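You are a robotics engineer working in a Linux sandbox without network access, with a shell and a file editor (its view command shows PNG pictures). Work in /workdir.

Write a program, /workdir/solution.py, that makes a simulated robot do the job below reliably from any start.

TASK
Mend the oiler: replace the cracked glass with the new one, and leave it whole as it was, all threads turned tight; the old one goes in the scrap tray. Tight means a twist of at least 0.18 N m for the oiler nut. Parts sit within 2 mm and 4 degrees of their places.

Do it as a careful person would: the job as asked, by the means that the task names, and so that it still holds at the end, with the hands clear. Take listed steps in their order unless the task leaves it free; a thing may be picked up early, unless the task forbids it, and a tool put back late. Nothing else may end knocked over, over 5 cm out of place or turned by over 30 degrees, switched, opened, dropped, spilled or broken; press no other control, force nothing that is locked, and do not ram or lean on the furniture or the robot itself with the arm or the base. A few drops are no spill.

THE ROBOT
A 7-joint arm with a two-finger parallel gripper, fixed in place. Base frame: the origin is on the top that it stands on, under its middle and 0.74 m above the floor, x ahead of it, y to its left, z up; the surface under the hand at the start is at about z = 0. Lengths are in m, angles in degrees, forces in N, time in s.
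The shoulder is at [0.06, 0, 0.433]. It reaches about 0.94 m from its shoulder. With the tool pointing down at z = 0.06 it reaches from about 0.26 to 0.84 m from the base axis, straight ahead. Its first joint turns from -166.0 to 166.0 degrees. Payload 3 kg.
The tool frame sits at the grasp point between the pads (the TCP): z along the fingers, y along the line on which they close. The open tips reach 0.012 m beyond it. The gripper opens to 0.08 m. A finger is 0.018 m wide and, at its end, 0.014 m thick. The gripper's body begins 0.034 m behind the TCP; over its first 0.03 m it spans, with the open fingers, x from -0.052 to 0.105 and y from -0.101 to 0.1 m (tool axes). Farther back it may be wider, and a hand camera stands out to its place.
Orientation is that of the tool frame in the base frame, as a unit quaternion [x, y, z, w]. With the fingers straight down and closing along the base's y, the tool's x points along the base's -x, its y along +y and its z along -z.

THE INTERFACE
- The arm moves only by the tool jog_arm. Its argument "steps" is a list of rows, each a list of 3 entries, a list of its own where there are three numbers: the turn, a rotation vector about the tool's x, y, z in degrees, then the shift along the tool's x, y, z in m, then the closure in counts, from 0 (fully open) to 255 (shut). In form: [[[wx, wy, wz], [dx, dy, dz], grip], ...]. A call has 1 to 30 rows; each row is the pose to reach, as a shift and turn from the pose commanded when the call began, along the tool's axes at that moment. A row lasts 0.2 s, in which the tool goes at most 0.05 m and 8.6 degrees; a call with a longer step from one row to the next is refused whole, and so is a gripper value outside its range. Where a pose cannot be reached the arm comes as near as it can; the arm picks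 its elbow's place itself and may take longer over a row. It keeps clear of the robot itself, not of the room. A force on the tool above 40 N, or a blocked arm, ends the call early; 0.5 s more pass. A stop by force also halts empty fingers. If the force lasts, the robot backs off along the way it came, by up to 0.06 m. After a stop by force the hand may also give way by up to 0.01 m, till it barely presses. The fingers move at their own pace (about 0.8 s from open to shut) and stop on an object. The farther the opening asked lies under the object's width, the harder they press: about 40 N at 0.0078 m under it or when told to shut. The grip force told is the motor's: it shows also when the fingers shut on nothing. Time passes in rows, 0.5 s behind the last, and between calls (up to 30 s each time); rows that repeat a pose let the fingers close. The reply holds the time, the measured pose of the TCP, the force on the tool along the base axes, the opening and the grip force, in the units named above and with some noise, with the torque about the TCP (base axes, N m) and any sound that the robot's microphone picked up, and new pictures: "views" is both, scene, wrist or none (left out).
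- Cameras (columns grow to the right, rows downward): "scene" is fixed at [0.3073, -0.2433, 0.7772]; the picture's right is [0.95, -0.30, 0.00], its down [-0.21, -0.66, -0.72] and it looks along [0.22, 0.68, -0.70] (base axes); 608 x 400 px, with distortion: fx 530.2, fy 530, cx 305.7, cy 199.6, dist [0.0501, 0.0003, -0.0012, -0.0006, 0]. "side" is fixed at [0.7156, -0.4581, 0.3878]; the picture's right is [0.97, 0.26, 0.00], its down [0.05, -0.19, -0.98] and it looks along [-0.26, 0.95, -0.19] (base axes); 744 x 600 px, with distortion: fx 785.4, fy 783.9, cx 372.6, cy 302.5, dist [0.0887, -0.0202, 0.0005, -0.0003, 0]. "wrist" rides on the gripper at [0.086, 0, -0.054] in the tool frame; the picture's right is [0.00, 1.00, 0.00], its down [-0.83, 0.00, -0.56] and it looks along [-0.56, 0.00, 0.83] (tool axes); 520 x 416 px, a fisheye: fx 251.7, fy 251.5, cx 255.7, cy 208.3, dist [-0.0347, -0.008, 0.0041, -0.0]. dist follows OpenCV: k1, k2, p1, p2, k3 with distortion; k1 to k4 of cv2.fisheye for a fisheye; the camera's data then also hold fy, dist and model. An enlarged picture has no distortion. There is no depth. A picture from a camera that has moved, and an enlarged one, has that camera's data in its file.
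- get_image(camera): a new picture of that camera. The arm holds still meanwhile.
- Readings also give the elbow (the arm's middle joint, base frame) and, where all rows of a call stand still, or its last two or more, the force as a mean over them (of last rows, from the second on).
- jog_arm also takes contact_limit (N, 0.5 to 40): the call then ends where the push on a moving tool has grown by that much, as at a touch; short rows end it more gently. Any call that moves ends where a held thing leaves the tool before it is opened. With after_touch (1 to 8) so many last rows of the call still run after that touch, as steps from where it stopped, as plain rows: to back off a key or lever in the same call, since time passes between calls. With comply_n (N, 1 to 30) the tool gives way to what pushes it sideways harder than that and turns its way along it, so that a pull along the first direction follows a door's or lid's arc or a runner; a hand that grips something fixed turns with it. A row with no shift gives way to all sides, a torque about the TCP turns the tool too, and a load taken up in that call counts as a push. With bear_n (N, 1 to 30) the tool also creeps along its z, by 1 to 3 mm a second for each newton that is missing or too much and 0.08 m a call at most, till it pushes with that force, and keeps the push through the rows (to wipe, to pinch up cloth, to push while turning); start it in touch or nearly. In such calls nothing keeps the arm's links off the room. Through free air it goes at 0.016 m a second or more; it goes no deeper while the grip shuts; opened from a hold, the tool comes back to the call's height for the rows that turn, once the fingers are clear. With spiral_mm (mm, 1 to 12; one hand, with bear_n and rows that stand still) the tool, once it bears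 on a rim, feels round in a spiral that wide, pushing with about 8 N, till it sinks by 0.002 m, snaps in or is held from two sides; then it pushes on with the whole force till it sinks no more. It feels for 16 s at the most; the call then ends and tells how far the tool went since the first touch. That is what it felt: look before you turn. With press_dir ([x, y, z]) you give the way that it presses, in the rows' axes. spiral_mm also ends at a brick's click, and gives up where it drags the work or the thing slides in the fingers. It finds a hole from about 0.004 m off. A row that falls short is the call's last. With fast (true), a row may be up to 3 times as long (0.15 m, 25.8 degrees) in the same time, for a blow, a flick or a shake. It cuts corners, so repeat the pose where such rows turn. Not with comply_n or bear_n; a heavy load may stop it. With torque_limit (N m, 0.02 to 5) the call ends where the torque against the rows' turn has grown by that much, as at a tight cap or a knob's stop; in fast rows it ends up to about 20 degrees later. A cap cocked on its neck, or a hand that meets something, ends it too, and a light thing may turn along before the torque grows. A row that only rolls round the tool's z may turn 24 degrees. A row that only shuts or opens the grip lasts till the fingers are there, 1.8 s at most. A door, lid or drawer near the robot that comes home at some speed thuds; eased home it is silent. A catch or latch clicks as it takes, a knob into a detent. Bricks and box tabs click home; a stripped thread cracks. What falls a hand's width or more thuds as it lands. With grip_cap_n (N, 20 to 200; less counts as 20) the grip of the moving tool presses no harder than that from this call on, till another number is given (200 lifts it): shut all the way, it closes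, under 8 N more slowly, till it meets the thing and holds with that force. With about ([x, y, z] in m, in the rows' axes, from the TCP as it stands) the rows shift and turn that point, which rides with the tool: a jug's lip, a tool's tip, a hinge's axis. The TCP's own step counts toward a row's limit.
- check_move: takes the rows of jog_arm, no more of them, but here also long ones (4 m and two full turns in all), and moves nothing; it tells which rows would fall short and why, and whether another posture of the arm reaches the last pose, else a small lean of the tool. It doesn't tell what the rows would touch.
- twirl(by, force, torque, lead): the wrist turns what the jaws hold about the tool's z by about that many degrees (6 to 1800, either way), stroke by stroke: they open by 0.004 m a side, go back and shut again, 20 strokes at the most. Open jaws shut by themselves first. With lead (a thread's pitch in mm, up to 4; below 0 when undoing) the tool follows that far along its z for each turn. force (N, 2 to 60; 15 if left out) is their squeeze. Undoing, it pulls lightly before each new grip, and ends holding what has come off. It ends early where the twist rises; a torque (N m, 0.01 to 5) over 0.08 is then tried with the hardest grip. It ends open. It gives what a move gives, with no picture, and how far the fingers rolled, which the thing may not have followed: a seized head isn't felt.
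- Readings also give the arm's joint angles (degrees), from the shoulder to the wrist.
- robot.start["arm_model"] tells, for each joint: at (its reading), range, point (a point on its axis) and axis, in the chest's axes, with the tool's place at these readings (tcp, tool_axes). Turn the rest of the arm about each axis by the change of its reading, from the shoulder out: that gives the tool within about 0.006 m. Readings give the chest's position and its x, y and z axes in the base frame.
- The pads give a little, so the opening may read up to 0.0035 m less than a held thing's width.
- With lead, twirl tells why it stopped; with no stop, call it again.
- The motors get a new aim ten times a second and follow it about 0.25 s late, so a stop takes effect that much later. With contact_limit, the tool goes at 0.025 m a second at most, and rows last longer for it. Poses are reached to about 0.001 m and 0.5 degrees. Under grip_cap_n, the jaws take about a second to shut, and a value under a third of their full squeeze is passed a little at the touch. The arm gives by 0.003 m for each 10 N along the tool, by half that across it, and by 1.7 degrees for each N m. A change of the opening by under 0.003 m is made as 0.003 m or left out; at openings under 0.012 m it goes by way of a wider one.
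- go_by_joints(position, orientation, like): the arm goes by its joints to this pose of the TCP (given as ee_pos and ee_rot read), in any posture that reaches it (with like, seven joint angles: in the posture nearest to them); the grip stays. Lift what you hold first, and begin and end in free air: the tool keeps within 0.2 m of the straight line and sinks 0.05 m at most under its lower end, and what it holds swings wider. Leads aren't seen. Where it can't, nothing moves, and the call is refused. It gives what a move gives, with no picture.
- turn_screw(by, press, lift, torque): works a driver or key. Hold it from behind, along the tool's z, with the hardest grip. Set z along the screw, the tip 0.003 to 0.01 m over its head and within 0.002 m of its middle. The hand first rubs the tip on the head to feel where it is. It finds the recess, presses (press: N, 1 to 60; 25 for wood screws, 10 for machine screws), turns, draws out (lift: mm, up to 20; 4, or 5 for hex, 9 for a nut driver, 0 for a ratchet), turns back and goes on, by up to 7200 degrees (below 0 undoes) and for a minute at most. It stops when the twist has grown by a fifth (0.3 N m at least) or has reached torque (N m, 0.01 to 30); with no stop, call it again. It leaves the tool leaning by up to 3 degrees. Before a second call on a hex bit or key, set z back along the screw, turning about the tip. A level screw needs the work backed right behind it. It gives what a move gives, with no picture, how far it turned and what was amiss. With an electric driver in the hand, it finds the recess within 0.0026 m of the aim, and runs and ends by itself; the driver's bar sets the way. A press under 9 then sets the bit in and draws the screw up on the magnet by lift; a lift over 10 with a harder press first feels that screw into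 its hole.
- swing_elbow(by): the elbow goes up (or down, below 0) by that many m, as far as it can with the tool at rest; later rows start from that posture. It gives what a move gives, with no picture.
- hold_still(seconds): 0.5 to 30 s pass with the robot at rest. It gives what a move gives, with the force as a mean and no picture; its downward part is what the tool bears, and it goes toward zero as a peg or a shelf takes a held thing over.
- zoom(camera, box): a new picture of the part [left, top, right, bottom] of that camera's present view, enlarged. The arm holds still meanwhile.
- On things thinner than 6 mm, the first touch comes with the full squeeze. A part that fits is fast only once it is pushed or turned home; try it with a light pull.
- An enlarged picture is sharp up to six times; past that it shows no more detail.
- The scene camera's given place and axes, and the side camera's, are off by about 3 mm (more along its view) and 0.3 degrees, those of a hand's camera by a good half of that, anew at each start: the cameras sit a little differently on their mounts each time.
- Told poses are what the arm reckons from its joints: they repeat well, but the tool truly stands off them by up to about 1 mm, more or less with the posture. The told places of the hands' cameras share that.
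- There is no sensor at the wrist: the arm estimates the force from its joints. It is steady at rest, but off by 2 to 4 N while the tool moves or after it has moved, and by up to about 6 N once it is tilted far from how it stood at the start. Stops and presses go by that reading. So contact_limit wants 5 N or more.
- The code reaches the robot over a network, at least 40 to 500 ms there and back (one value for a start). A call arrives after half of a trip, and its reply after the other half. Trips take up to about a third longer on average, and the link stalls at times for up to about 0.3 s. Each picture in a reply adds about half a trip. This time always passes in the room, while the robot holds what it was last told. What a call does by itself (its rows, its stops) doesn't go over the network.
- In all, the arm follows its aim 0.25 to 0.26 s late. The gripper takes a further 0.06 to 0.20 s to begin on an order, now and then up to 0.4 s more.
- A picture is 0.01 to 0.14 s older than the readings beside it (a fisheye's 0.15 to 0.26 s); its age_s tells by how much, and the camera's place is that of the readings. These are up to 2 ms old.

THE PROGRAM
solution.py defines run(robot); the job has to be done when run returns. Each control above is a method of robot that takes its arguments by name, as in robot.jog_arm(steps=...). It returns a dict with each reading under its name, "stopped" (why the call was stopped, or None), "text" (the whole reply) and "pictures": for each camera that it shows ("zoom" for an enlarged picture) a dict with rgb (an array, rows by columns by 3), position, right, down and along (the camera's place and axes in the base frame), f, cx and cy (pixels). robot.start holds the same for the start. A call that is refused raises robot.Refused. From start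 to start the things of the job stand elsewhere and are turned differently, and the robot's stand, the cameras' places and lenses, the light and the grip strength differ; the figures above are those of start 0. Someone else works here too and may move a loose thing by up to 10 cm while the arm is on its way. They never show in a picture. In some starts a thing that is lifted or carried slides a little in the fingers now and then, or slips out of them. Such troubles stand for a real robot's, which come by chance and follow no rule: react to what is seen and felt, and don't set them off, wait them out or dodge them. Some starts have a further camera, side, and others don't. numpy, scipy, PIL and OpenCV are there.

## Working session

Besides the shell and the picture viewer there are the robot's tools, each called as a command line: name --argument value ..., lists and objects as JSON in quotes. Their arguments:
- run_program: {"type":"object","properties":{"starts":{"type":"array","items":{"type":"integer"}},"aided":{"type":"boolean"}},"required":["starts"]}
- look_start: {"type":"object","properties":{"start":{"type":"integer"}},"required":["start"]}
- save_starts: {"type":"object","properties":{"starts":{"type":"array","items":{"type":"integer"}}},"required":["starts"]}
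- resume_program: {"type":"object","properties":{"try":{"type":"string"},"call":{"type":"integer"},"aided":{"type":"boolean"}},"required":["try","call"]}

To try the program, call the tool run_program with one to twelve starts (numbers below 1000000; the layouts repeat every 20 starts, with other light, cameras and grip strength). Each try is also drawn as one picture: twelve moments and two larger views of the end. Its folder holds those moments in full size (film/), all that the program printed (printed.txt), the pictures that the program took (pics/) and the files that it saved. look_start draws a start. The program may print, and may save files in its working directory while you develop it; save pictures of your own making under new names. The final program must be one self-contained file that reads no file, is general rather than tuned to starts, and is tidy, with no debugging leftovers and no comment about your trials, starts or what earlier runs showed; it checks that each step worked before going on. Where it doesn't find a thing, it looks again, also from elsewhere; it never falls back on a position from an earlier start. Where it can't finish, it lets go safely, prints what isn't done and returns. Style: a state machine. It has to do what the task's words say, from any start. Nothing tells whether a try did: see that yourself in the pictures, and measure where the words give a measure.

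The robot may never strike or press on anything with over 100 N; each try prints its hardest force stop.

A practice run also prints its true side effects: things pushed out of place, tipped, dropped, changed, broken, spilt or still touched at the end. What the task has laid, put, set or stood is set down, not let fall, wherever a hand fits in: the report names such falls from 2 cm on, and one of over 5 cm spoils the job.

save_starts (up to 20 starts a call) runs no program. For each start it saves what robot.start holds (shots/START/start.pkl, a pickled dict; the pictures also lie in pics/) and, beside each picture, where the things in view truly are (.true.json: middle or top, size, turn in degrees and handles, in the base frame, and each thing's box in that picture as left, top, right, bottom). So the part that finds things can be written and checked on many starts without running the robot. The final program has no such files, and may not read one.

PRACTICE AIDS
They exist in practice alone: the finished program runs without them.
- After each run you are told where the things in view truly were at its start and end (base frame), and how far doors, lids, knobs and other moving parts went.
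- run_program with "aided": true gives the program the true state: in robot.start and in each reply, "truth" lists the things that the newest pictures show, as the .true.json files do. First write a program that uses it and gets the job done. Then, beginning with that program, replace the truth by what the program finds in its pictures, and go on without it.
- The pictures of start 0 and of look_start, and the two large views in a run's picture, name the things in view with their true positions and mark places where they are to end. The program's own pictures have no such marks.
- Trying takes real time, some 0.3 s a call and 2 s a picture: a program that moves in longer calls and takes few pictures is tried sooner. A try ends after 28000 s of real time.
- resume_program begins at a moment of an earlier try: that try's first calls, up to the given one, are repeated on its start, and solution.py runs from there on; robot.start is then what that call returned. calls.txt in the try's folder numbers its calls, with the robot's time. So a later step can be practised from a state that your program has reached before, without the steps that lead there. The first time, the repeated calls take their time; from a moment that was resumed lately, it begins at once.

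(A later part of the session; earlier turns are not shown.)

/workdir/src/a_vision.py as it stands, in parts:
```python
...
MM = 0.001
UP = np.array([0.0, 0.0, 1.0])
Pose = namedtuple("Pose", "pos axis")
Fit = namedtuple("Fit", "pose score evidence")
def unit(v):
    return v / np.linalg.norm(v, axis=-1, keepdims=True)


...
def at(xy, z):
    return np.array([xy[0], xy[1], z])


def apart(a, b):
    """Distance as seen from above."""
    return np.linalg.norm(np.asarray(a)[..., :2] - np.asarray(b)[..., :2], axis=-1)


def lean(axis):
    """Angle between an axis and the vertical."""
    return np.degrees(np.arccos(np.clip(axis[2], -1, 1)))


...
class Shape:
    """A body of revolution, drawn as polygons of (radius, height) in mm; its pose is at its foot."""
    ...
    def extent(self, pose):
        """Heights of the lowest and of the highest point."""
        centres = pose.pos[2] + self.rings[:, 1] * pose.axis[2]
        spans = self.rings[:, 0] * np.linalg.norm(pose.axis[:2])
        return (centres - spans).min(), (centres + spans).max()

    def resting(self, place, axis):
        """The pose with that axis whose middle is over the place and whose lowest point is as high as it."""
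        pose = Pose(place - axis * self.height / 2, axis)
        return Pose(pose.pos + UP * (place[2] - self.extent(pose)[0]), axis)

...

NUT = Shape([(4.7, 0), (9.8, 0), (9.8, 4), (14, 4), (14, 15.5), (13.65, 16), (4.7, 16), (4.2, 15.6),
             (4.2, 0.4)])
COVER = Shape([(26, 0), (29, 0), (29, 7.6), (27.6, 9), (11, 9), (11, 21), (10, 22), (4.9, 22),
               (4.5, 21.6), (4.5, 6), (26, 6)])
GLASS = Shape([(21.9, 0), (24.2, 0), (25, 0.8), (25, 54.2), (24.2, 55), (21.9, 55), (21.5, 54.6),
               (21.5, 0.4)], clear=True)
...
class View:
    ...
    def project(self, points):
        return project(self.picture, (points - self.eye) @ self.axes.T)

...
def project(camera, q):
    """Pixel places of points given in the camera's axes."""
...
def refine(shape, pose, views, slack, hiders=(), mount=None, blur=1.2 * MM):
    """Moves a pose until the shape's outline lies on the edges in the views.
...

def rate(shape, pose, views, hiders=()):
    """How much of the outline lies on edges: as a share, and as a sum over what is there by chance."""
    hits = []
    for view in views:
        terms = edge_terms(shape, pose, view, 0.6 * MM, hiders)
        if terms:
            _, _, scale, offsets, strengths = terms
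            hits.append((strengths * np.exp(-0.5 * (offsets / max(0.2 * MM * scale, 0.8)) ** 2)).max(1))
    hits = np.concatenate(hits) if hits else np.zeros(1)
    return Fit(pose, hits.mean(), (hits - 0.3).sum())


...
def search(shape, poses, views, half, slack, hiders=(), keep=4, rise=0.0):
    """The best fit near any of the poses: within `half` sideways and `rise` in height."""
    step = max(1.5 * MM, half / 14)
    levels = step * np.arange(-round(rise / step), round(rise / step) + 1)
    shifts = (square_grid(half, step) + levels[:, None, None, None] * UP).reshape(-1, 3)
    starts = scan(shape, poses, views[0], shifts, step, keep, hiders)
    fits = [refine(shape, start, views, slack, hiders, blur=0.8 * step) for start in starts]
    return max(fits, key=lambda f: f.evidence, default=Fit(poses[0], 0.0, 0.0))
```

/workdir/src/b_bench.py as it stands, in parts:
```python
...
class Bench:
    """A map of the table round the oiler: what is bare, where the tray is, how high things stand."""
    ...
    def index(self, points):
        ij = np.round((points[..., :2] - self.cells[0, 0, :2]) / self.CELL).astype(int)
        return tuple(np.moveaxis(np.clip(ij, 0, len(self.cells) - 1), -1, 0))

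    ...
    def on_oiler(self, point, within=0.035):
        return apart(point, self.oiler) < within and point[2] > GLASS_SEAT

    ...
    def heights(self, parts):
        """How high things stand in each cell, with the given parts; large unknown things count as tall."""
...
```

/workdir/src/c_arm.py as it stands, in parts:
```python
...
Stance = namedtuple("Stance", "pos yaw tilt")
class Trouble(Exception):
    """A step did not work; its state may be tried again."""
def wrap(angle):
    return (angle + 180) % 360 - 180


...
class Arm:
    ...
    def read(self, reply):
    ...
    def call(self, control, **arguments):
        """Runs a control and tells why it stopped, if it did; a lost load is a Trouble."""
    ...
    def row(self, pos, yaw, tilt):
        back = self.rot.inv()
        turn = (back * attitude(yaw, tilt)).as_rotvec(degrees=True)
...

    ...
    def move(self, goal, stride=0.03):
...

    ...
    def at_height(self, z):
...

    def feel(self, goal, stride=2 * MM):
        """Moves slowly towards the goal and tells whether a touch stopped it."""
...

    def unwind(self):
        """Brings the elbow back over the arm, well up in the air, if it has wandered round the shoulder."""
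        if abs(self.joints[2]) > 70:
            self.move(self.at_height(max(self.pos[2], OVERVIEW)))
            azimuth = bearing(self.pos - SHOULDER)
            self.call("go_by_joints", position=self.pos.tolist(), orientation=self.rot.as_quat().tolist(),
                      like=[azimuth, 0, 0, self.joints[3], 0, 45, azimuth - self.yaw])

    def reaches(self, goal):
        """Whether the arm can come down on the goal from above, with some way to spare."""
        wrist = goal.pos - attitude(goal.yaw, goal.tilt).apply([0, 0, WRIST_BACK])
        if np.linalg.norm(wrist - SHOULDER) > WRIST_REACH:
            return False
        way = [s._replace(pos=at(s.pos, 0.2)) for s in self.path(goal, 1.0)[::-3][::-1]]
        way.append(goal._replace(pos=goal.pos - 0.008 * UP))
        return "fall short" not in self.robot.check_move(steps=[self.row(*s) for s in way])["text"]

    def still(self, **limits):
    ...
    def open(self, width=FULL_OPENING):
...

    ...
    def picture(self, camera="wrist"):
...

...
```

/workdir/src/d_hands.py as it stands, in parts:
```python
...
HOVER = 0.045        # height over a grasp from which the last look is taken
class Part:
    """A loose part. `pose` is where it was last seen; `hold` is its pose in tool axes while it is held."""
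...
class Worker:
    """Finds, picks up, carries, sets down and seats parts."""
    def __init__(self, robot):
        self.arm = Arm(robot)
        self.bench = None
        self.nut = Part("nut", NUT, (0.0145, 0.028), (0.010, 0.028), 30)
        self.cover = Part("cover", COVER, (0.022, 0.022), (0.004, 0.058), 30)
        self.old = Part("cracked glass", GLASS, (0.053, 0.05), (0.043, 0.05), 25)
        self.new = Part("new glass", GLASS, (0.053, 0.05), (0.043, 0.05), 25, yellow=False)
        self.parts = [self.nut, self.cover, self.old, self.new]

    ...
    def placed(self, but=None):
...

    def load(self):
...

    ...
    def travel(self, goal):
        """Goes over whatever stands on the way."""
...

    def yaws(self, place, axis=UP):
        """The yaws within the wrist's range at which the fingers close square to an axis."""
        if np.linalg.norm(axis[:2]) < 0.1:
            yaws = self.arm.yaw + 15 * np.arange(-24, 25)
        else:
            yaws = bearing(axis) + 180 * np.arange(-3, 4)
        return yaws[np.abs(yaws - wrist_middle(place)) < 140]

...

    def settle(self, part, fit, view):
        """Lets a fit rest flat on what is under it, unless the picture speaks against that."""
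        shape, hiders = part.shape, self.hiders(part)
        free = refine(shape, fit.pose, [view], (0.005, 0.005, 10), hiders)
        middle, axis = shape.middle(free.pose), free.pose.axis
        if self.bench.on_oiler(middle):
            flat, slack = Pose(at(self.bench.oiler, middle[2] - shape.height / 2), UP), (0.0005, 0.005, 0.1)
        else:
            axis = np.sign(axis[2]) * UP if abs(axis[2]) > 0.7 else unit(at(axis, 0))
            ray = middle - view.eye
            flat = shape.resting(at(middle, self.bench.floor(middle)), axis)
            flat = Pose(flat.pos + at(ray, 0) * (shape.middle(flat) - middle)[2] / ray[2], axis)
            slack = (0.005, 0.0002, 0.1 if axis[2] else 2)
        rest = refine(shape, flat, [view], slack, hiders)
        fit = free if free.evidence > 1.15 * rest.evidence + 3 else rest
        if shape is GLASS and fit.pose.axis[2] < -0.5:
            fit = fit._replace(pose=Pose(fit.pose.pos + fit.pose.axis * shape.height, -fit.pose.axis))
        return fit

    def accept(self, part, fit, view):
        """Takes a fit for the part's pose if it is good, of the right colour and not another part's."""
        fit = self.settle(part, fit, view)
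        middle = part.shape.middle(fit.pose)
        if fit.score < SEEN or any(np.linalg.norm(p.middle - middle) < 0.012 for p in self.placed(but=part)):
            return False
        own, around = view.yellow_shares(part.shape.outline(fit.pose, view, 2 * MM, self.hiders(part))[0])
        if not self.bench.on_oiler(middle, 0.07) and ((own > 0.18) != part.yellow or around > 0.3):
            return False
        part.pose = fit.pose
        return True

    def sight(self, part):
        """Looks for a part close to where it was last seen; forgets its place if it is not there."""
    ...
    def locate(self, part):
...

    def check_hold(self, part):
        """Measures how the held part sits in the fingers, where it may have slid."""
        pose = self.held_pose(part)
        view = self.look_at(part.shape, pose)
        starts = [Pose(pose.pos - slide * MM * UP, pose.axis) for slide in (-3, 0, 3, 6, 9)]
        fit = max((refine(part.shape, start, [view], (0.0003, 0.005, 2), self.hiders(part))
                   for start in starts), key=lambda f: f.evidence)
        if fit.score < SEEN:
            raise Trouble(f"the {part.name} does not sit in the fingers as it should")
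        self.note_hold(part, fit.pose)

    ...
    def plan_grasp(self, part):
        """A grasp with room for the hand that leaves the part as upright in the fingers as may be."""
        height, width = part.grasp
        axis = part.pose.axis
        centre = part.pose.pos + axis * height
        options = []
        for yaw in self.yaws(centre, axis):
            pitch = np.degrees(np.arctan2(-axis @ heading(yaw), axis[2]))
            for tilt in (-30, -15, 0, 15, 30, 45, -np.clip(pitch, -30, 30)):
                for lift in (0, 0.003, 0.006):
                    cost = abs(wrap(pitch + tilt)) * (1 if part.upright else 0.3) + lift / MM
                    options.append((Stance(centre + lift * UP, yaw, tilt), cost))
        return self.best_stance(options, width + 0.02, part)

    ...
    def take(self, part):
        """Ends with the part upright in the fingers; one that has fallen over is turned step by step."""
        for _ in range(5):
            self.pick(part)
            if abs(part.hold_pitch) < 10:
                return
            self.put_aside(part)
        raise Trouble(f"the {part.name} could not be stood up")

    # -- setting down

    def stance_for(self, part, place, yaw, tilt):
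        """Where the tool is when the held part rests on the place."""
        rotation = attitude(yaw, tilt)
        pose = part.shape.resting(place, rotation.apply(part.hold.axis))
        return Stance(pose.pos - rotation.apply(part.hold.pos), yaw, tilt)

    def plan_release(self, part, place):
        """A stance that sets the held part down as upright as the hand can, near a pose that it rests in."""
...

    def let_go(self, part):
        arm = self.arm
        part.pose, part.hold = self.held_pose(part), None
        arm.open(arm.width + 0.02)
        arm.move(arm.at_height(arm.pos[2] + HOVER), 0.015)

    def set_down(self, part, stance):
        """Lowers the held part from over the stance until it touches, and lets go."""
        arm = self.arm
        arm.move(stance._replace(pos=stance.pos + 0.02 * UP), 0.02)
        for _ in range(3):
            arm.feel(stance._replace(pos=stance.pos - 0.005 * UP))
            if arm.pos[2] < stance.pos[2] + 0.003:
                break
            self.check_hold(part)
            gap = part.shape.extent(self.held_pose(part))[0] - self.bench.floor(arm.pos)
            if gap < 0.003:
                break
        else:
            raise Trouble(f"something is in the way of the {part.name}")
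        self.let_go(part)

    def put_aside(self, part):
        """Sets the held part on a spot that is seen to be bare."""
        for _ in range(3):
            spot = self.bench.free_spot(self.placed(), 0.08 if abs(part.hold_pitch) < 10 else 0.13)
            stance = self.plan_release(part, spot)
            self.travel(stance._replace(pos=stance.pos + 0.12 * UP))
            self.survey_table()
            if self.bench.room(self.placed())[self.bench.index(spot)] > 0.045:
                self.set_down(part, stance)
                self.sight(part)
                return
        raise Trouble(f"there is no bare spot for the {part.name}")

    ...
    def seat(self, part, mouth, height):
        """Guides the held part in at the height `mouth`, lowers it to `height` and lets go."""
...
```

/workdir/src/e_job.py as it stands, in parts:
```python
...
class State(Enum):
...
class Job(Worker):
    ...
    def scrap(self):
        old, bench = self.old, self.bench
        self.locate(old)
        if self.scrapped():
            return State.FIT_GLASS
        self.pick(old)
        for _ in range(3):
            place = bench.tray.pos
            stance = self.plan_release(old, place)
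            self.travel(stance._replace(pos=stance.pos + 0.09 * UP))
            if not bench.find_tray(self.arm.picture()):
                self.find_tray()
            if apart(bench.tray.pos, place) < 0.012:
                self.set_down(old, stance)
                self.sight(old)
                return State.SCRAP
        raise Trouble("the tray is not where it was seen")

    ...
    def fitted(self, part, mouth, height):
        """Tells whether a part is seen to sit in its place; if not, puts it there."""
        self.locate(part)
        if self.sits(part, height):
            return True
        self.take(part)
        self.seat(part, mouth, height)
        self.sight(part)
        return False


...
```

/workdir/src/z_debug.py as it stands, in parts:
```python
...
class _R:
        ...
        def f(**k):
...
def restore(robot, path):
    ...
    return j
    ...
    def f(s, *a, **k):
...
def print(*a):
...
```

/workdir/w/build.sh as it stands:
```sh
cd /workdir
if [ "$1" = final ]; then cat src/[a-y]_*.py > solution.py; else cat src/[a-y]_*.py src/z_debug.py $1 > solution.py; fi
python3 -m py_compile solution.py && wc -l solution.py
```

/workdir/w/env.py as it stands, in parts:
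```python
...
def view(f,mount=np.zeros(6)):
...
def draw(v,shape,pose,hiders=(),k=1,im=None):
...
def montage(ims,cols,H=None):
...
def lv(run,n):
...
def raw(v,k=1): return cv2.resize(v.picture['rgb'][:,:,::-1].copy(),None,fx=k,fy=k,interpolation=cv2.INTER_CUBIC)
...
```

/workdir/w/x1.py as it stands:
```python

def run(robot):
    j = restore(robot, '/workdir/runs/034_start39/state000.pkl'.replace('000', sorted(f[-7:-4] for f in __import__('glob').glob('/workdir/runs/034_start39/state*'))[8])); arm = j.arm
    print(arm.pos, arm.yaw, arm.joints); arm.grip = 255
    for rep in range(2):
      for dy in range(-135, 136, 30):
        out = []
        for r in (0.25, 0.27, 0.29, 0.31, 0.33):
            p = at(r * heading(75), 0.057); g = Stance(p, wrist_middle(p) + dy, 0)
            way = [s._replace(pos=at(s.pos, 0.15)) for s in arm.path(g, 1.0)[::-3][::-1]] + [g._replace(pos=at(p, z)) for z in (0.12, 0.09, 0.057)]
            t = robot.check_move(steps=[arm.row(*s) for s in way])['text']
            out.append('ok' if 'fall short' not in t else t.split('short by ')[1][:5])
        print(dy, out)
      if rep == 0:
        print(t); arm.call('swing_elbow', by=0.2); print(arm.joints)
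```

resume_program --try "034_start39" --call 117 --aided true

```text
start 39: the program ran to its end; ended at 399 s after 102 calls; force stops 0; side effects: ol glass old is still touched; picture: runs/035_start39/film.png
truly, at the start (base frame, m): glass middle [0.09, 0.553, 0.028], turned -9.0 degrees; oiler cover middle [0.228, 0.409, 0.128], turned 45.0 degrees; oiler nut middle [0.228, 0.409, 0.147], turned 45.0 degrees; cracked glass middle [0.228, 0.409, 0.096], turned 45.0 degrees; scrap tray top [0.075, 0.302, 0.004], turned 44.0 degrees
truly, at the end (base frame, m): glass middle [0.09, 0.553, 0.028], turned -9.0 degrees; oiler cover middle [0.199, 0.548, 0.011], turned 1.0 degrees; oiler nut middle [0.328, 0.313, 0.008], turned 96.0 degrees; cracked glass middle [0.078, 0.302, 0.121], turned 15.0 degrees; scrap tray top [0.075, 0.302, 0.004], turned 44.0 degrees; scrap tray middle [0.075, 0.302, 0.011], turned 44.0 degrees
[0.0782 0.3024 0.1458] 138.4196912109698 [-17.4, -21.0, 123.9, 163.5, 75.4, 17.3, -104.8]
-135 ['0.03 ', '0.01 ', '0.01 ', '0.02 ', '0.029']
-105 ['0.03 ', '0.03 ', '0.01 ', '0.019', '0.03 ']
-75 ['0.029', '0.03 ', '0.03 ', '0.029', '0.009']
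-45 ['0.02 ', '0.02 ', '0.02 ', '0.019', '0.03 ']
-15 ['0.02 ', '0.01 ', '0.009', '0.032', '0.021']
15 ['0.029', '0.009', '0.007', '0.032', '0.021']
45 ['0.029', '0.009', '0.01 ', '0.032', '0.021']
75 ['0.009', '0.009', '0.007', '0.032', '0.021']
105 ['0.026', '0.016', '0.009', '0.029', '0.017']
135 ['0.01 ', '0.004', '0.031', '0.027', '0.022']
would fall short: row 7, 8, 9 (row 7: joint 3, 7 at its end (1 is at the shoulder); short by 0.022 m and 0.0 degrees; another posture of the arm reaches the last pose)
[-41.8, -12.4, 144.5, 165.8, 61.2, 7.9, -96.0]
-135 ['0.03 ', '0.02 ', '0.019', '0.02 ', '0.03 ']
-105 ['0.009', '0.009', '0.01 ', '0.019', '0.01 ']
-75 ['0.03 ', '0.03 ', '0.01 ', '0.01 ', '0.019']
-45 ['0.029', '0.029', '0.03 ', '0.01 ', '0.019']
-15 ['0.029', '0.019', '0.019', '0.02 ', '0.032']
15 ['0.029', '0.02 ', '0.007', '0.007', '0.032']
45 ['0.03 ', '0.01 ', '0.01 ', '0.006', '0.027']
75 ['0.029', '0.009', '0.01 ', '0.009', '0.023']
105 ['0.022', '0.015', '0.006', '0.026', '0.012']
135 ['0.01 ', '0.004', '0.03 ', '0.025', '0.021']
```

```bash
cd /workdir && python3 - <<'E'
def sub(f,a,b):
    s=open(f).read(); assert s.count(a)==1,(f,a,s.count(a)); open(f,'w').write(s.replace(a,b))
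sub('src/c_arm.py','''        """Brings the elbow back over the arm, well up in the air, if it has wandered round the shoulder."""
        if abs(self.joints[2]) > 70:''','''        """Brings the elbow back over the arm, well up in the air, before it wanders round the shoulder.

        It does that when the upper arm passes the vertical with the elbow out to one side.
        """
        if abs(self.joints[2]) > (70 if self.joints[1] > 8 else 20):''')
s=open('w/x1.py').read()
s=s.replace("arm.grip = 255\n","arm.grip = 255; arm.unwind(); print(arm.joints); arm.move(arm.at_height(0.147)); print(arm.joints)\n").replace("range(2)","range(1)").replace("arm.call('swing_elbow', by=0.2); print(arm.joints)","arm.move(arm.at_height(0.062)); print(arm.joints)")
open('w/x1.py','w').write(s)
E
sh w/build.sh w/x1.py
```

```text
1410 solution.py
```

resume_program --try "034_start39" --call 114 --aided true

```text
start 39: the program ran to its end; ended at 385 s after 55 calls; force stops 0; side effects: ol glass old is still touched; picture: runs/036_start39/film.png
truly, at the start (base frame, m): glass middle [0.09, 0.553, 0.028], turned -9.0 degrees; oiler cover middle [0.228, 0.409, 0.128], turned 45.0 degrees; oiler nut middle [0.228, 0.409, 0.147], turned 45.0 degrees; cracked glass middle [0.228, 0.409, 0.096], turned 45.0 degrees; scrap tray top [0.075, 0.302, 0.004], turned 44.0 degrees
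truly, at the end (base frame, m): glass middle [0.09, 0.553, 0.028], turned -9.0 degrees; oiler cover middle [0.199, 0.548, 0.011], turned 1.0 degrees; oiler nut middle [0.328, 0.313, 0.008], turned 96.0 degrees; cracked glass middle [0.079, 0.301, 0.036], turned 15.0 degrees; scrap tray top [0.075, 0.302, 0.004], turned 44.0 degrees; scrap tray middle [0.075, 0.302, 0.011], turned 44.0 degrees; parts bin middle [-0.359, 0.317, 0.063], turned 133.0 degrees
[0.0796 0.3023 0.2212] 138.78065187961764 [36.7, -23.4, 63.5, 170.4, 47.6, 28.9, -84.4]
[86.3, -37.1, 0.1, 169.5, 0.4, 47.6, -52.6]
[85.6, 7.2, 1.4, 171.2, 2.3, 1.4, -54.0]
-135 ['0.025', '0.029', '0.012', '0.012', 'ok']
-105 ['0.025', '0.028', '0.011', '0.011', 'ok']
-75 ['0.025', '0.011', '0.005', 'ok', 'ok']
-45 ['ok', 'ok', 'ok', 'ok', 'ok']
-15 ['0.022', '0.012', 'ok', 'ok', 'ok']
15 ['0.025', '0.026', '0.012', '0.01 ', 'ok']
45 ['0.025', '0.029', '0.012', '0.012', 'ok']
75 ['0.025', '0.028', '0.012', '0.011', 'ok']
105 ['0.025', '0.011', '0.004', 'ok', 'ok']
135 ['ok', 'ok', 'ok', 'ok', 'ok']
every row is in reach
[85.9, 31.3, 0.9, 163.9, 1.8, -15.5, -53.7]
```

```bash
cd /workdir && python3 - <<'E'
def sub(f,a,b):
    s=open(f).read(); assert s.count(a)==1,(f,a,s.count(a)); open(f,'w').write(s.replace(a,b))
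s=open('src/d_hands.py').read()
i=s.index('    def settle('); j=s.index('    def accept(')
s=s[:i]+'''    def settle(self, part, fit, view):
        """Lets a fit rest flat on what is under it, either way up, unless the picture speaks against that."""
        shape, hiders, bench = part.shape, self.hiders(part), self.bench
        free = refine(shape, fit.pose, [view], (0.005, 0.005, 10), hiders)
        middle, axis = shape.middle(free.pose), free.pose.axis
        floor, ray = at(middle, bench.floor(middle)), middle - view.eye

        def on_stem(axis):
            starts = [Pose(at(bench.oiler, middle[2] + rise) - axis * shape.height / 2, axis)
                      for rise in (0, axis[2] * -0.004, axis[2] * 0.004)[:1 if shape.clear else 3]]
            return best(refine(shape, start, [view], (0.0005, 0.005, 0.1), hiders) for start in starts)

        def on_floor(axis, give):
            pose = shape.resting(floor, axis)
            pose = Pose(pose.pos + at(ray, 0) * (shape.middle(pose) - middle)[2] / ray[2], axis)
            return search(shape, [pose], [view], 0.003, (0.005, 0.0002, give), hiders, keep=1)

        ways_up = [UP] if shape.clear else [UP, -UP]
        if bench.on_oiler(middle):
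            rest = best(on_stem(way) for way in ways_up)
        elif abs(axis[2]) > 0.7:
            rest = best(on_floor(way, 0.1) for way in ways_up)
        else:
            rest = best(on_floor(way[2] * unit(at(axis, 0)), 2) for way in ways_up)
        if shape.extent(free.pose)[0] < floor[2]:
            free = on_floor(axis, 5)
        fit = free if free.evidence > 1.15 * rest.evidence + 3 else rest
        if shape.clear and fit.pose.axis[2] < -0.5:
            fit = fit._replace(pose=Pose(fit.pose.pos + fit.pose.axis * shape.height, -fit.pose.axis))
        return fit

'''+s[j:]
open('src/d_hands.py','w').write(s)
sub('src/a_vision.py','''def rate(shape''','''def best(fits):
    return max(fits, key=lambda fit: fit.evidence)


def rate(shape''')
sub('src/a_vision.py','''    return max(fits, key=lambda f: f.evidence, default=Fit(poses[0], 0.0, 0.0))''','''    return best(fits) if fits else Fit(poses[0], 0.0, 0.0)''')
sub('src/d_hands.py','''        fit = max((refine(part.shape, start, [view], (0.0003, 0.005, 2), self.hiders(part))
                   for start in starts), key=lambda f: f.evidence)''','''        fit = best(refine(part.shape, start, [view], (0.0003, 0.005, 2), self.hiders(part)) for start in starts)''')
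sub('src/d_hands.py','for lift in (0, 0.003, 0.006):','for lift in (0, 0.003, 0.006, 0.008, 0.01):')
sub('src/c_arm.py','''        way.append(goal._replace(pos=goal.pos - 0.008 * UP))
        return "fall short" not in self.robot.check_move(steps=[self.row(*s) for s in way])["text"]
''','''        way.append(goal._replace(pos=goal.pos - 0.008 * (UP + unit(at(goal.pos, 0)))))
        text = self.robot.check_move(steps=[self.row(*s) for s in way])["text"]
        return "fall short" not in text or ("joint 3" in text and "another posture" in text)
''')
E
cat > w/t4.py <<'E'
# re-settle logged views with the present code
exec(open('/workdir/w/env.py').read())
class FA: pass
def worker(run,T):
    w=Worker.__new__(Worker); d=pickle.load(open(sorted(glob.glob(f'runs/{run}/state*.pkl'))[-1],'rb'))
    w.bench=Bench(d['bench']['oiler']); w.bench.tray=Pose(*d['bench']['tray']); w.parts=[]
    return w
P={'nut':Part('nut',NUT,0,0,0),'cover':Part('cover',COVER,0,0,0),'cracked glass':Part('c',GLASS,0,0,0),'new glass':Part('n',GLASS,0,0,0,False)}
N={'nut': 'oiler nut', 'cover': 'oiler cover', 'cracked glass': 'cracked glass', 'new glass': 'glass'}
if __name__=='__main__':
  for run in sys.argv[1:]:
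    for l in open(f'runs/{run}/log.txt'):
        m=re.search(r'v(\d+) settle (.*) score ([\d.]+) ev -?\d+ \[(.*?)\] lean ([\d.]+)',l)
        if not m or float(m.group(3))<0.45 or float(m.group(5))>8: continue
        v,T=lv(run,int(m.group(1))); w=worker(run,T); part=P[m.group(2)]; t=T.get(N[m.group(2)])
        t0=time.time(); f=w.settle(part,Fit(Pose(np.array(m.group(4).split(),float)*MM,UP),0,0),v)
        if t: print(m.group(1),m.group(2),m.group(3),'-> %.2f lean %.0f'%(f.score,lean(f.pose.axis)),(part.shape.middle(f.pose)-t['centre'])*1e3,'tt',t['tilt'],'%.1fs'%(time.time()-t0))
E
python3 w/t4.py 034_start36
```

```text
012 new glass 0.68 -> 0.62 lean 0 [ 0.47 -1.15 -0.69] tt 0 0.4s
013 nut 0.82 -> 0.82 lean 0 [-0.   -0.23  0.33] tt 0 0.3s
014 nut 0.84 -> 0.84 lean 0 [ 0.41 -0.45  0.33] tt 0 0.3s
015 nut 0.86 -> 0.86 lean 0 [ 0.13 -0.36  0.39] tt 0 0.3s
017 nut 0.61 -> 0.62 lean 0 [-0.23 -0.63 -1.07] tt 0 0.3s
018 nut 0.85 -> 0.85 lean 0 [ 0.22 -0.32 -0.4 ] tt 0 0.3s
019 nut 0.85 -> 0.85 lean 0 [ 0.   -0.48 -0.45] tt 0 0.3s
021 nut 0.87 -> 0.87 lean 0 [-0.48 -0.26 -0.03] tt 0 0.5s
022 cover 0.83 -> 0.83 lean 0 [ 0.17 -0.33 -0.15] tt 0 0.5s
024 cover 0.85 -> 0.85 lean 0 [ 0.55 -0.5  -0.07] tt 0 0.7s
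025 cracked glass 0.64 -> 0.64 lean 0 [ 0.27 -0.36 -0.83] tt 0 0.2s
027 cracked glass 0.66 -> 0.66 lean 0 [-0.5  -0.66 -0.43] tt 0 0.3s
028 new glass 0.70 -> 0.70 lean 0 [ 0.53 -0.98 -0.66] tt 0 0.5s
031 new glass 0.70 -> 0.70 lean 0 [-0.16 -0.23 -0.77] tt 0 0.1s
032 cover 0.85 -> 0.85 lean 0 [ 0.29 -0.57 -0.07] tt 0 0.7s
035 cover 0.83 -> 0.83 lean 0 [ 0.33 -0.81 -0.08] tt 0 0.5s
036 nut 0.86 -> 0.86 lean 0 [-0.65 -0.37  0.01] tt 0 0.5s
038 nut 0.64 -> 0.47 lean 180 [ 0.08 -0.61 -0.  ] tt 180 0.5s
039 nut 0.58 -> 0.67 lean 180 [-0.39 -0.69 -0.07] tt 180 0.6s
040 nut 0.77 -> 0.65 lean 180 [-0.35 -0.62 -0.05] tt 180 0.6s
041 nut 0.79 -> 0.67 lean 180 [-0.5  -0.73 -0.02] tt 180 0.6s
044 nut 0.80 -> 0.80 lean 0 [ 0.28 -0.44 -4.25] tt 180 0.3s
045 nut 0.80 -> 0.80 lean 0 [ 0.16 -0.34 -4.4 ] tt 180 0.3s
046 nut 0.80 -> 0.80 lean 0 [-0.1  -0.39 -4.05] tt 180 0.3s
047 nut 0.81 -> 0.81 lean 0 [ 0.13 -0.37 -3.7 ] tt 180 0.3s
048 nut 0.84 -> 0.84 lean 0 [ 0.06 -0.39 -3.77] tt 180 0.3s
050 nut 0.65 -> 0.65 lean 2 [-0.87  0.13 -0.83] tt 180 0.3s
051 nut 0.80 -> 0.80 lean 0 [-0.   -0.3  -3.78] tt 180 0.3s
052 nut 0.81 -> 0.81 lean 0 [ 0.12 -0.36 -3.86] tt 180 0.3s
062 nut 0.60 -> 0.60 lean 0 [ 0.24 -0.62 -2.63] tt 180 0.3s
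063 nut 0.76 -> 0.76 lean 0 [ 0.2  -0.4  -3.75] tt 180 0.3s
```

```bash
cd /workdir && cat > w/t3.py <<'E'
exec(open('/workdir/w/env.py').read())
ims=[];ims2=[]
for n in (38,41,42,45):
    v,T=lv('034_start36',n); c=np.array(T['oiler nut']['centre'])+[-0.0003,-0.0006,0]
    pose=Pose(c+0.008*UP,-UP); u=v.project(c).astype(int); h=int(v.picture['f']*0.022/np.linalg.norm(c-v.eye))
    for L,im in ((ims,raw(v,3)),(ims2,draw(v,NUT,pose,k=3))): L.append(im[max(0,u[1]-h)*3:(u[1]+h)*3,max(0,u[0]-h)*3:(u[0]+h)*3])
montage(ims+ims2,4,330)
E
python3 w/t3.py
```

```text
(no output)
```

View /workdir/w/v.png

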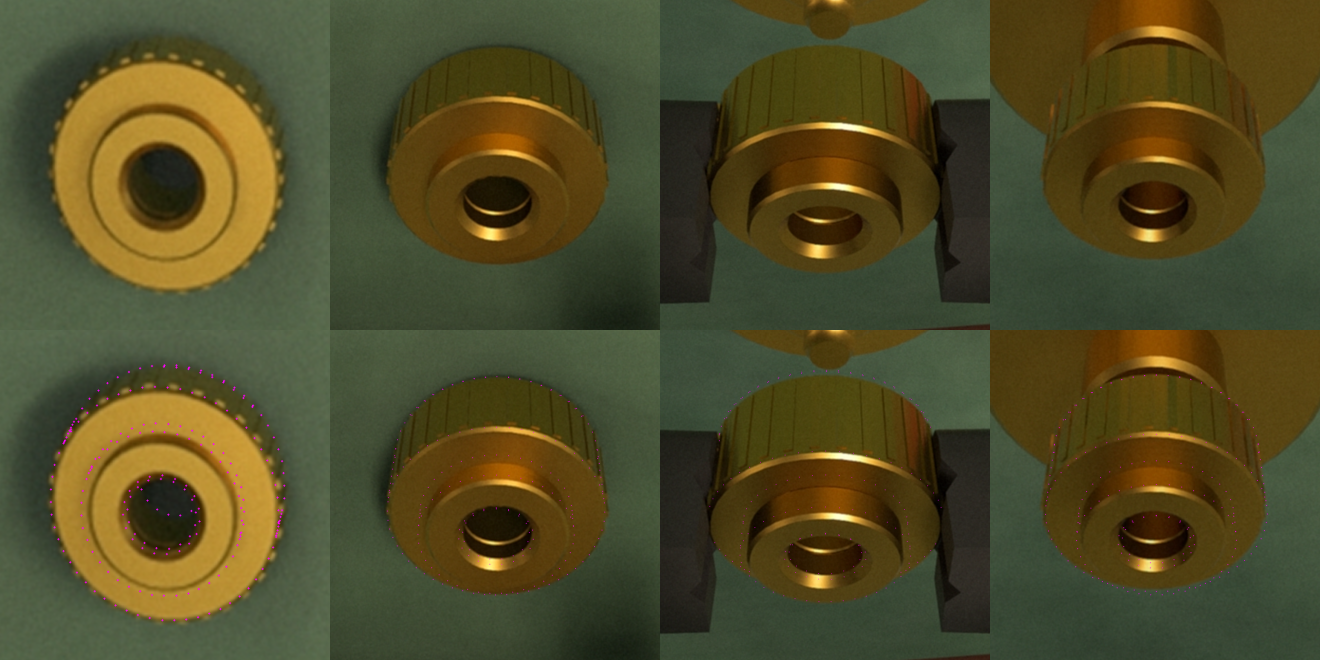

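```bash
cd /workdir && cat > w/t3.py <<'E'
exec(open('/workdir/w/env.py').read())
D=[]
for n in (38,39,41,42,43,45,46,48):
    v,T=lv('034_start36',n); c=np.array(T['oiler nut']['centre'])+[-0.0003,-0.0006,0]
    D.append([v,Pose(c+0.008*UP,-UP)])
def mk(p):
    rc,ch,hc,rb,hb,c2=p
    return Shape([(rb,0),(rc-ch,0),(rc,ch),(rc,hc),(14-c2,hc),(14,hc+c2),(14,15.5),(13.65,16),(4.7,16),(4.2,15.6),(4.2,hb)])
def sc(p,upd=False):
    s=mk(p); F=[refine(s,q,[v],(0.002,0.001,0.1),blur=0.5*MM) if upd else rate(s,q,[v]) for v,q in D]
    if upd:
        for d,f in zip(D,F): d[1]=f.pose
    return np.mean([f.score for f in F])
p=np.array([9,0.4,4,5.2,1,0.4])
for it in range(3):
    print(p,sc(p,True))
    for k in range(6):
        c=[(sc(p+d*np.eye(6)[k]),d) for d in (-0.4,-0.2,-0.1,0,0.1,0.2,0.4) if p[k]+d>0.25]
        p[k]+=max(c)[1]
print(p,sc(p,True),[round(q.pos[2]*1e3,1) for v,q in D])
E
python3 w/t3.py
```

```text
[9.  0.4 4.  5.2 1.  0.4] 0.8251828413152473
[9.  0.5 4.  5.3 1.  0.4] 0.833116313868953
[9.  0.5 4.  5.3 1.  0.4] 0.8338978222602302
[9.  0.5 4.  5.3 1.  0.4] 0.834493809578153 [np.float64(15.2), np.float64(16.4), np.float64(16.6), np.float64(184.8), np.float64(163.0), np.float64(163.1), np.float64(159.4), np.float64(155.6)]
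```

```bash
cd /workdir && python3 - <<'E'
s=open('src/a_vision.py').read()
i=s.index('NUT = Shape('); j=s.index('COVER = Shape(')
s=s[:i]+'''NUT = Shape([(5.3, 0), (8.5, 0), (9, 0.5), (9, 4), (13.6, 4), (14, 4.4), (14, 15.5), (13.65, 16), (4.7, 16),
             (4.2, 15.6), (4.2, 1)])
'''+s[j:]
open('src/a_vision.py','w').write(s)
E
python3 w/t4.py 034_start36 | grep nut | cut -c1-70; grep 'STATE FIT_NUT' runs/034_start36/log.txt | head -3
cat >> src/z_debug.py <<'E'
def resume(robot, run, call):
    return restore(robot, '/workdir/runs/%s/state%03d.pkl' % (run, call))
E
cat > w/x1.py <<'E'

def run(robot):
    j = resume(robot, '034_start36', 214)
    j.locate(j.nut); j.take(j.nut); print('pitch', j.nut.hold_pitch); j.put_aside(j.nut)
E
sh w/build.sh w/x1.py
```

```text
013 nut 0.82 -> 0.83 lean 0 [-0.09 -0.48  0.54] tt 0 0.3s
014 nut 0.84 -> 0.85 lean 0 [ 0.26 -0.73  0.57] tt 0 0.3s
015 nut 0.86 -> 0.84 lean 0 [-0.03 -0.68  0.66] tt 0 0.3s
017 nut 0.61 -> 0.62 lean 0 [-0.12 -0.65 -0.8 ] tt 0 0.3s
018 nut 0.85 -> 0.84 lean 0 [ 0.05 -0.66 -0.09] tt 0 0.3s
019 nut 0.85 -> 0.84 lean 0 [-0.16 -0.81 -0.14] tt 0 0.3s
021 nut 0.87 -> 0.84 lean 0 [-0.43 -0.41  0.08] tt 0 0.4s
036 nut 0.86 -> 0.83 lean 0 [-0.59 -0.54  0.12] tt 0 0.4s
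038 nut 0.64 -> 0.62 lean 180 [-0.48 -0.5  -0.01] tt 180 0.5s
039 nut 0.58 -> 0.85 lean 180 [-0.29 -0.52  0.1 ] tt 180 0.6s
040 nut 0.77 -> 0.81 lean 180 [-0.37 -0.36  0.1 ] tt 180 0.6s
041 nut 0.79 -> 0.84 lean 180 [-0.46 -0.46  0.14] tt 180 0.6s
044 nut 0.80 -> 0.83 lean 180 [ 0.25 -0.71 -0.02] tt 180 0.3s
045 nut 0.80 -> 0.83 lean 180 [ 0.03 -0.77 -0.01] tt 180 0.3s
046 nut 0.80 -> 0.82 lean 180 [-0.2  -0.75  0.28] tt 180 0.3s
047 nut 0.81 -> 0.84 lean 180 [ 0.01 -0.71  0.6 ] tt 180 0.3s
048 nut 0.84 -> 0.86 lean 180 [-0.03 -0.7   0.51] tt 180 0.3s
050 nut 0.65 -> 0.62 lean 180 [-0.42 -0.03  1.92] tt 180 0.3s
051 nut 0.80 -> 0.82 lean 180 [-0.13 -0.74  0.61] tt 180 0.3s
052 nut 0.81 -> 0.86 lean 180 [-0.   -0.74  0.54] tt 180 0.3s
062 nut 0.60 -> 0.60 lean 180 [ 0.31 -0.58  0.92] tt 180 0.3s
063 nut 0.76 -> 0.83 lean 180 [ 0.58 -0.57  0.66] tt 180 0.3s
 590.5 STATE FIT_NUT #200 cpu 24
 611.5 STATE FIT_NUT #214 cpu 25
 671.5 STATE FIT_NUT #260 cpu 30
1417 solution.py
```

resume_program --try "034_start36" --call 214 --aided true

```text
start 36: the program crashed; ended at 744 s after 93 calls; force stops 0; side effects: none; picture: runs/037_start36/film.png
truly, at the start (base frame, m): glass middle [0.485, 0.322, 0.028], turned -35.0 degrees; oiler cover middle [0.45, 0.178, 0.128], turned 0.0 degrees; oiler nut middle [0.45, 0.178, 0.147], turned 0.0 degrees; cracked glass middle [0.45, 0.178, 0.096], turned 0.0 degrees; scrap tray top [0.248, 0.261, 0.004], turned 12.0 degrees; scrap tray middle [0.248, 0.261, 0.011], turned 12.0 degrees; parts bin middle [-0.03, 0.528, 0.063], turned 88.0 degrees
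truly, at the end (base frame, m): glass middle [0.45, 0.178, 0.096], turned -35.0 degrees; oiler cover middle [0.45, 0.179, 0.128], turned 0.0 degrees; oiler nut middle [0.412, -0.004, 0.014], turned 169.0 degrees; cracked glass middle [0.257, 0.249, 0.032], turned 30.0 degrees; scrap tray top [0.248, 0.261, 0.004], turned 12.0 degrees; scrap tray middle [0.248, 0.261, 0.011], turned 12.0 degrees
Traceback (most recent call last):
  File "solution.py", line 1417, in run
    j.locate(j.nut); j.take(j.nut); print('pitch', j.nut.hold_pitch); j.put_aside(j.nut)
                     ~~~~~~^^^^^^^
  File "solution.py", line 995, in take
    self.put_aside(part)
    ~~~~~~~~~~~~~~^^^^^^
  File "solution.py", line 1044, in put_aside
    self.travel(stance._replace(pos=stance.pos + 0.12 * UP))
    ~~~~~~~~~~~^^^^^^^^^^^^^^^^^^^^^^^^^^^^^^^^^^^^^^^^^^^^^
  File "solution.py", line 799, in travel
    arm.move(arm.at_height(z), 0.012 if load else 0.03)
    ~~~~~~~~^^^^^^^^^^^^^^^^^^^^^^^^^^^^^^^^^^^^^^^^^^^
  File "solution.py", line 638, in move
    stopped = self.follow(self.path(goal, stride))
  File "solution.py", line 632, in follow
    stopped = self.call("jog_arm", steps=[self.row(*s) for s in stances[first:first + 30]], **limits)
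  File "solution.py", line 612, in call
    raise Trouble("the part has slipped out of the fingers")
<run_path>.Trouble: the part has slipped out of the fingers
```

```bash
cd /workdir && cat > w/ll.sh <<'E'
# ll.sh RUN [N] : compact log
sed 's/stopped in row \([0-9]*\): the force on the tool changed.*/TOUCH \1/; s/jog_arm //; s/true tilt/tt/; s/contact_limit/cl/; s/grip_cap_n/grip/; s/ y [0-9./-]* / /' /workdir/runs/$1/log.txt | grep -v -E ' tray (True|False)' | cut -c1-150 | head -${2:-60}
E
sh w/ll.sh $(ls runs | tail -1)
```

```text
   0.0  find nut [426.4 38.6 98.8]
 619.4   v002 settle nut score 0.61 ev 121 [442.7 79.6 16.0] lean 180.0 ERR [-0.3 -0.4 -0.0] tt 180
 619.4    check would fall short: row 9, 10, 11 (row 9: joint 2, 7 at its end (1 is at the shoulder); short by 0.0 m and 59.0 
 619.4   stance [442.7 79.6 16.0] yaw 96 (39) tilt -30
 634.5   v003 settle nut score 0.90 ev 219 [442.8 79.2 16.2] lean 180.0 ERR [-0.2 -0.8 0.2] tt 180
 641.1    #19 {'cl': 6} [443.3 78.8 16.3] w 48.0 F [1.4, 0.7, 1.4] g 0.1 tz 0.07  
 643.0    #20 {'grip': 30} [443.4 78.8 16.3] w 27.1 F [1.7, 0.7, 1.4] g 28.2 tz 0.04  
 643.0  picked nut [-0.3 0.0 0.3]
 643.0   stance [594.3 37.9 16.9] yaw 66 (17) tilt 50
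 658.7    #28 {'cl': 6} [594.6 37.5 16.8] w 26.9 F [-1.2, -2.0, -2.2] g 27.0 tz 0.22  TOUCH 13
 662.6   v005 settle nut score 0.72 ev 118 [596.3 39.2 14.1] lean 90.2 ERR [0.0 -0.0 0.0] tt 90
 662.6   stance [592.2 30.1 17.0] yaw 66 (17) tilt -30
 671.3   v006 settle nut score 0.83 ev 134 [596.2 38.6 14.2] lean 90.2 ERR [-0.0 -0.7 0.1] tt 90
 675.9    #41 {'cl': 6} [592.5 29.1 17.4] w 46.9 F [1.2, 0.3, 1.9] g 0.1 tz 0.14  
 677.8    #42 {'grip': 30} [592.3 29.0 17.0] w 26.6 F [0.8, 0.9, 2.0] g 27.5 tz 0.16  
 677.8  picked nut [-7.5 0.0 7.6]
 677.8   stance [410.7 -10.7 16.9] yaw 81 (37) tilt -30
 689.8    #49 {'cl': 6} [410.6 -11.0 16.7] w 26.8 F [0.5, 0.0, 0.4] g 27.7 tz -0.03  TOUCH 13
 693.8   v008 settle nut score 0.83 ev 136 [412.3 -1.5 14.0] lean 90.9 ERR [-0.0 -1.4 -0.1] tt 90
 693.8   stance [410.6 -11.4 16.8] yaw 80 (37) tilt -30
 700.3   v009 settle nut score 0.84 ev 137 [412.3 -1.5 14.1] lean 90.8 ERR [-0.0 -1.4 -0.1] tt 90
 707.1    #64 {'cl': 6} [411.0 -11.6 16.6] w 46.7 F [1.7, 0.4, 2.0] g 0.1 tz 0.08  
 709.0    #65 {'grip': 30} [411.1 -11.6 16.6] w 26.8 F [1.8, 0.2, 2.3] g 26.0 tz 0.09  
 709.0  picked nut [-7.6 0.0 7.2]
 709.0   stance [410.7 -10.5 16.7] yaw 80 (37) tilt -29
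 719.5    #72 {'cl': 6} [410.9 -10.1 19.9] w 26.8 F [2.7, -0.4, 1.0] g 25.1 tz 0.17  TOUCH 11
 720.7   v011 hold nut [-6.2 -0.0 10.2] pitch 61.7 at [412.0 0.0 14.2] score 0.81 ERR [-0.4 -0.9 0.1] tt 87
 725.1   v012 settle nut score 0.84 ev 140 [411.9 -1.0 14.1] lean 90.9 ERR [-0.5 -0.9 -0.0] tt 90
 725.1   stance [410.1 -10.8 16.9] yaw 80 (37) tilt -30
 731.6   v013 settle nut score 0.82 ev 132 [411.7 -1.2 14.0] lean 90.8 ERR [-0.6 -1.0 -0.1] tt 90
 738.4    #89 {'cl': 6} [410.2 -11.2 17.2] w 46.8 F [0.6, -0.6, 1.7] g 0.0 tz 0.04  
 740.8    #90 {'grip': 30} [410.1 -11.1 16.9] w 26.8 F [0.5, -0.5, 2.0] g 25.6 tz 0.06  
 740.8  picked nut [-7.3 0.0 7.5]
 740.8   stance [410.7 -10.4 17.0] yaw 80 (37) tilt -29
 743.6    #92 {} [409.4 -11.2 113.3] w 9.2 F [0.9, 1.5, -0.8] g 0.0 tz 0.04  stopped in row 9: the held thing left the tool; the commanded pose is now
```

```bash
cd /workdir && python3 - <<'E'
def sub(f,a,b):
    s=open(f).read(); assert s.count(a)==1,(f,a,s.count(a)); open(f,'w').write(s.replace(a,b))
f='src/d_hands.py'
sub(f,'(0.0145, 0.028), (0.010, 0.028)','(0.0145, 0.028), (0.012, 0.028)')
sub(f,'''                for lift in (0, 0.003, 0.006, 0.008, 0.01):
                    cost = abs(wrap(pitch + tilt)) * (1 if part.upright else 0.3) + lift / MM
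                    options.append((Stance(centre + lift * UP, yaw, tilt), cost))
''','''                for lift in (0, 0.003, 0.006):
                    cost = abs(wrap(pitch + tilt)) * (1 if part.upright else 0.3) + lift / MM
                    options.append((self.off_floor(Stance(centre + lift * UP, yaw, tilt)), cost))
''')
sub(f,'''    def yaws(self, place''','''    def off_floor(self, stance):
        """The stance, raised if need be so that the finger tips stay clear of table or tray."""
        tilt = np.radians(abs(stance.tilt))
        lowest = self.bench.floor(stance.pos) + 0.0135 * np.cos(tilt) + 0.01 * np.sin(tilt)
        return stance._replace(pos=at(stance.pos, max(stance.pos[2], lowest)))

    def yaws(self, place''')
sub(f,'''        return Stance(pose.pos - rotation.apply(part.hold.pos), yaw, tilt)''','''        return self.off_floor(Stance(pose.pos - rotation.apply(part.hold.pos), yaw, tilt))''')
sub(f,'''            arm.feel(stance._replace(pos=stance.pos - 0.005 * UP))''','''            arm.feel(self.off_floor(stance._replace(pos=stance.pos - 0.005 * UP)))''')
sub(f,'''            if abs(part.hold_pitch) < 10:
                return
            self.put_aside(part)
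''','''            if abs(part.hold_pitch) < 10:
                return
            place = at(part.middle, 0)
            if self.bench.heights(self.placed())[apart(self.bench.cells, place) < 0.12].any():
                self.put_aside(part)
            else:
                stance = self.plan_release(part, place)
                self.travel(stance._replace(pos=stance.pos + 0.03 * UP))
                self.set_down(part, stance)
''')
sub(f,'''            raise Trouble(f"something is in the way of the {part.name}")
        self.let_go(part)
''','''            raise Trouble(f"something is in the way of the {part.name}")
        self.let_go(part)
''')
sub(f,'''        arm.move(arm.at_height(arm.pos[2] + HOVER), 0.015)

    def set_down''','''        arm.move(arm.at_height(arm.pos[2] + HOVER), 0.015)
        self.sight(part)

    def set_down''')
sub(f,'''                self.set_down(part, stance)
                self.sight(part)
''','''                self.set_down(part, stance)
''')
sub(f,'''    def let_go(self, part):
''','''    def let_go(self, part):
        """Opens the fingers, lifts them clear and looks how the part has come to rest."""
''')
f='src/e_job.py'
sub(f,'''                self.set_down(old, stance)
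                self.sight(old)
''','''                self.set_down(old, stance)
''')
sub(f,'''        self.seat(part, mouth, height)
        self.sight(part)
''','''        self.seat(part, mouth, height)
''')
E
cat > w/x1.py <<'E'

def run(robot):
    j = resume(robot, '034_start36', 214)
    j.run(State.FIT_NUT)
E
sh w/build.sh w/x1.py
```

```text
1428 solution.py
```

resume_program --try "034_start36" --call 214 --aided true

```text
start 36: the program ran to its end; ended at 1004 s after 172 calls; force stops 0; side effects: none; picture: runs/038_start36/film.png
truly, at the start (base frame, m): glass middle [0.485, 0.322, 0.028], turned -35.0 degrees; oiler cover middle [0.45, 0.178, 0.128], turned 0.0 degrees; oiler nut middle [0.45, 0.178, 0.147], turned 0.0 degrees; cracked glass middle [0.45, 0.178, 0.096], turned 0.0 degrees; scrap tray top [0.248, 0.261, 0.004], turned 12.0 degrees; scrap tray middle [0.248, 0.261, 0.011], turned 12.0 degrees; parts bin middle [-0.03, 0.528, 0.063], turned 88.0 degrees
truly, at the end (base frame, m): glass middle [0.45, 0.178, 0.096], turned -35.0 degrees; oiler cover middle [0.45, 0.179, 0.128], turned 0.0 degrees; oiler nut middle [0.45, 0.178, 0.147], turned 132.0 degrees; cracked glass middle [0.257, 0.249, 0.032], turned 30.0 degrees; scrap tray top [0.248, 0.261, 0.004], turned 12.0 degrees; scrap tray middle [0.248, 0.261, 0.011], turned 12.0 degrees
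Trying to set the nut on its thread: the part has slipped out of the fingers.
Trying to set the nut on its thread: it found no way there; nothing moved.
The oiler is mended, its nut took 0.27 N m, and the old glass is in the tray.
```

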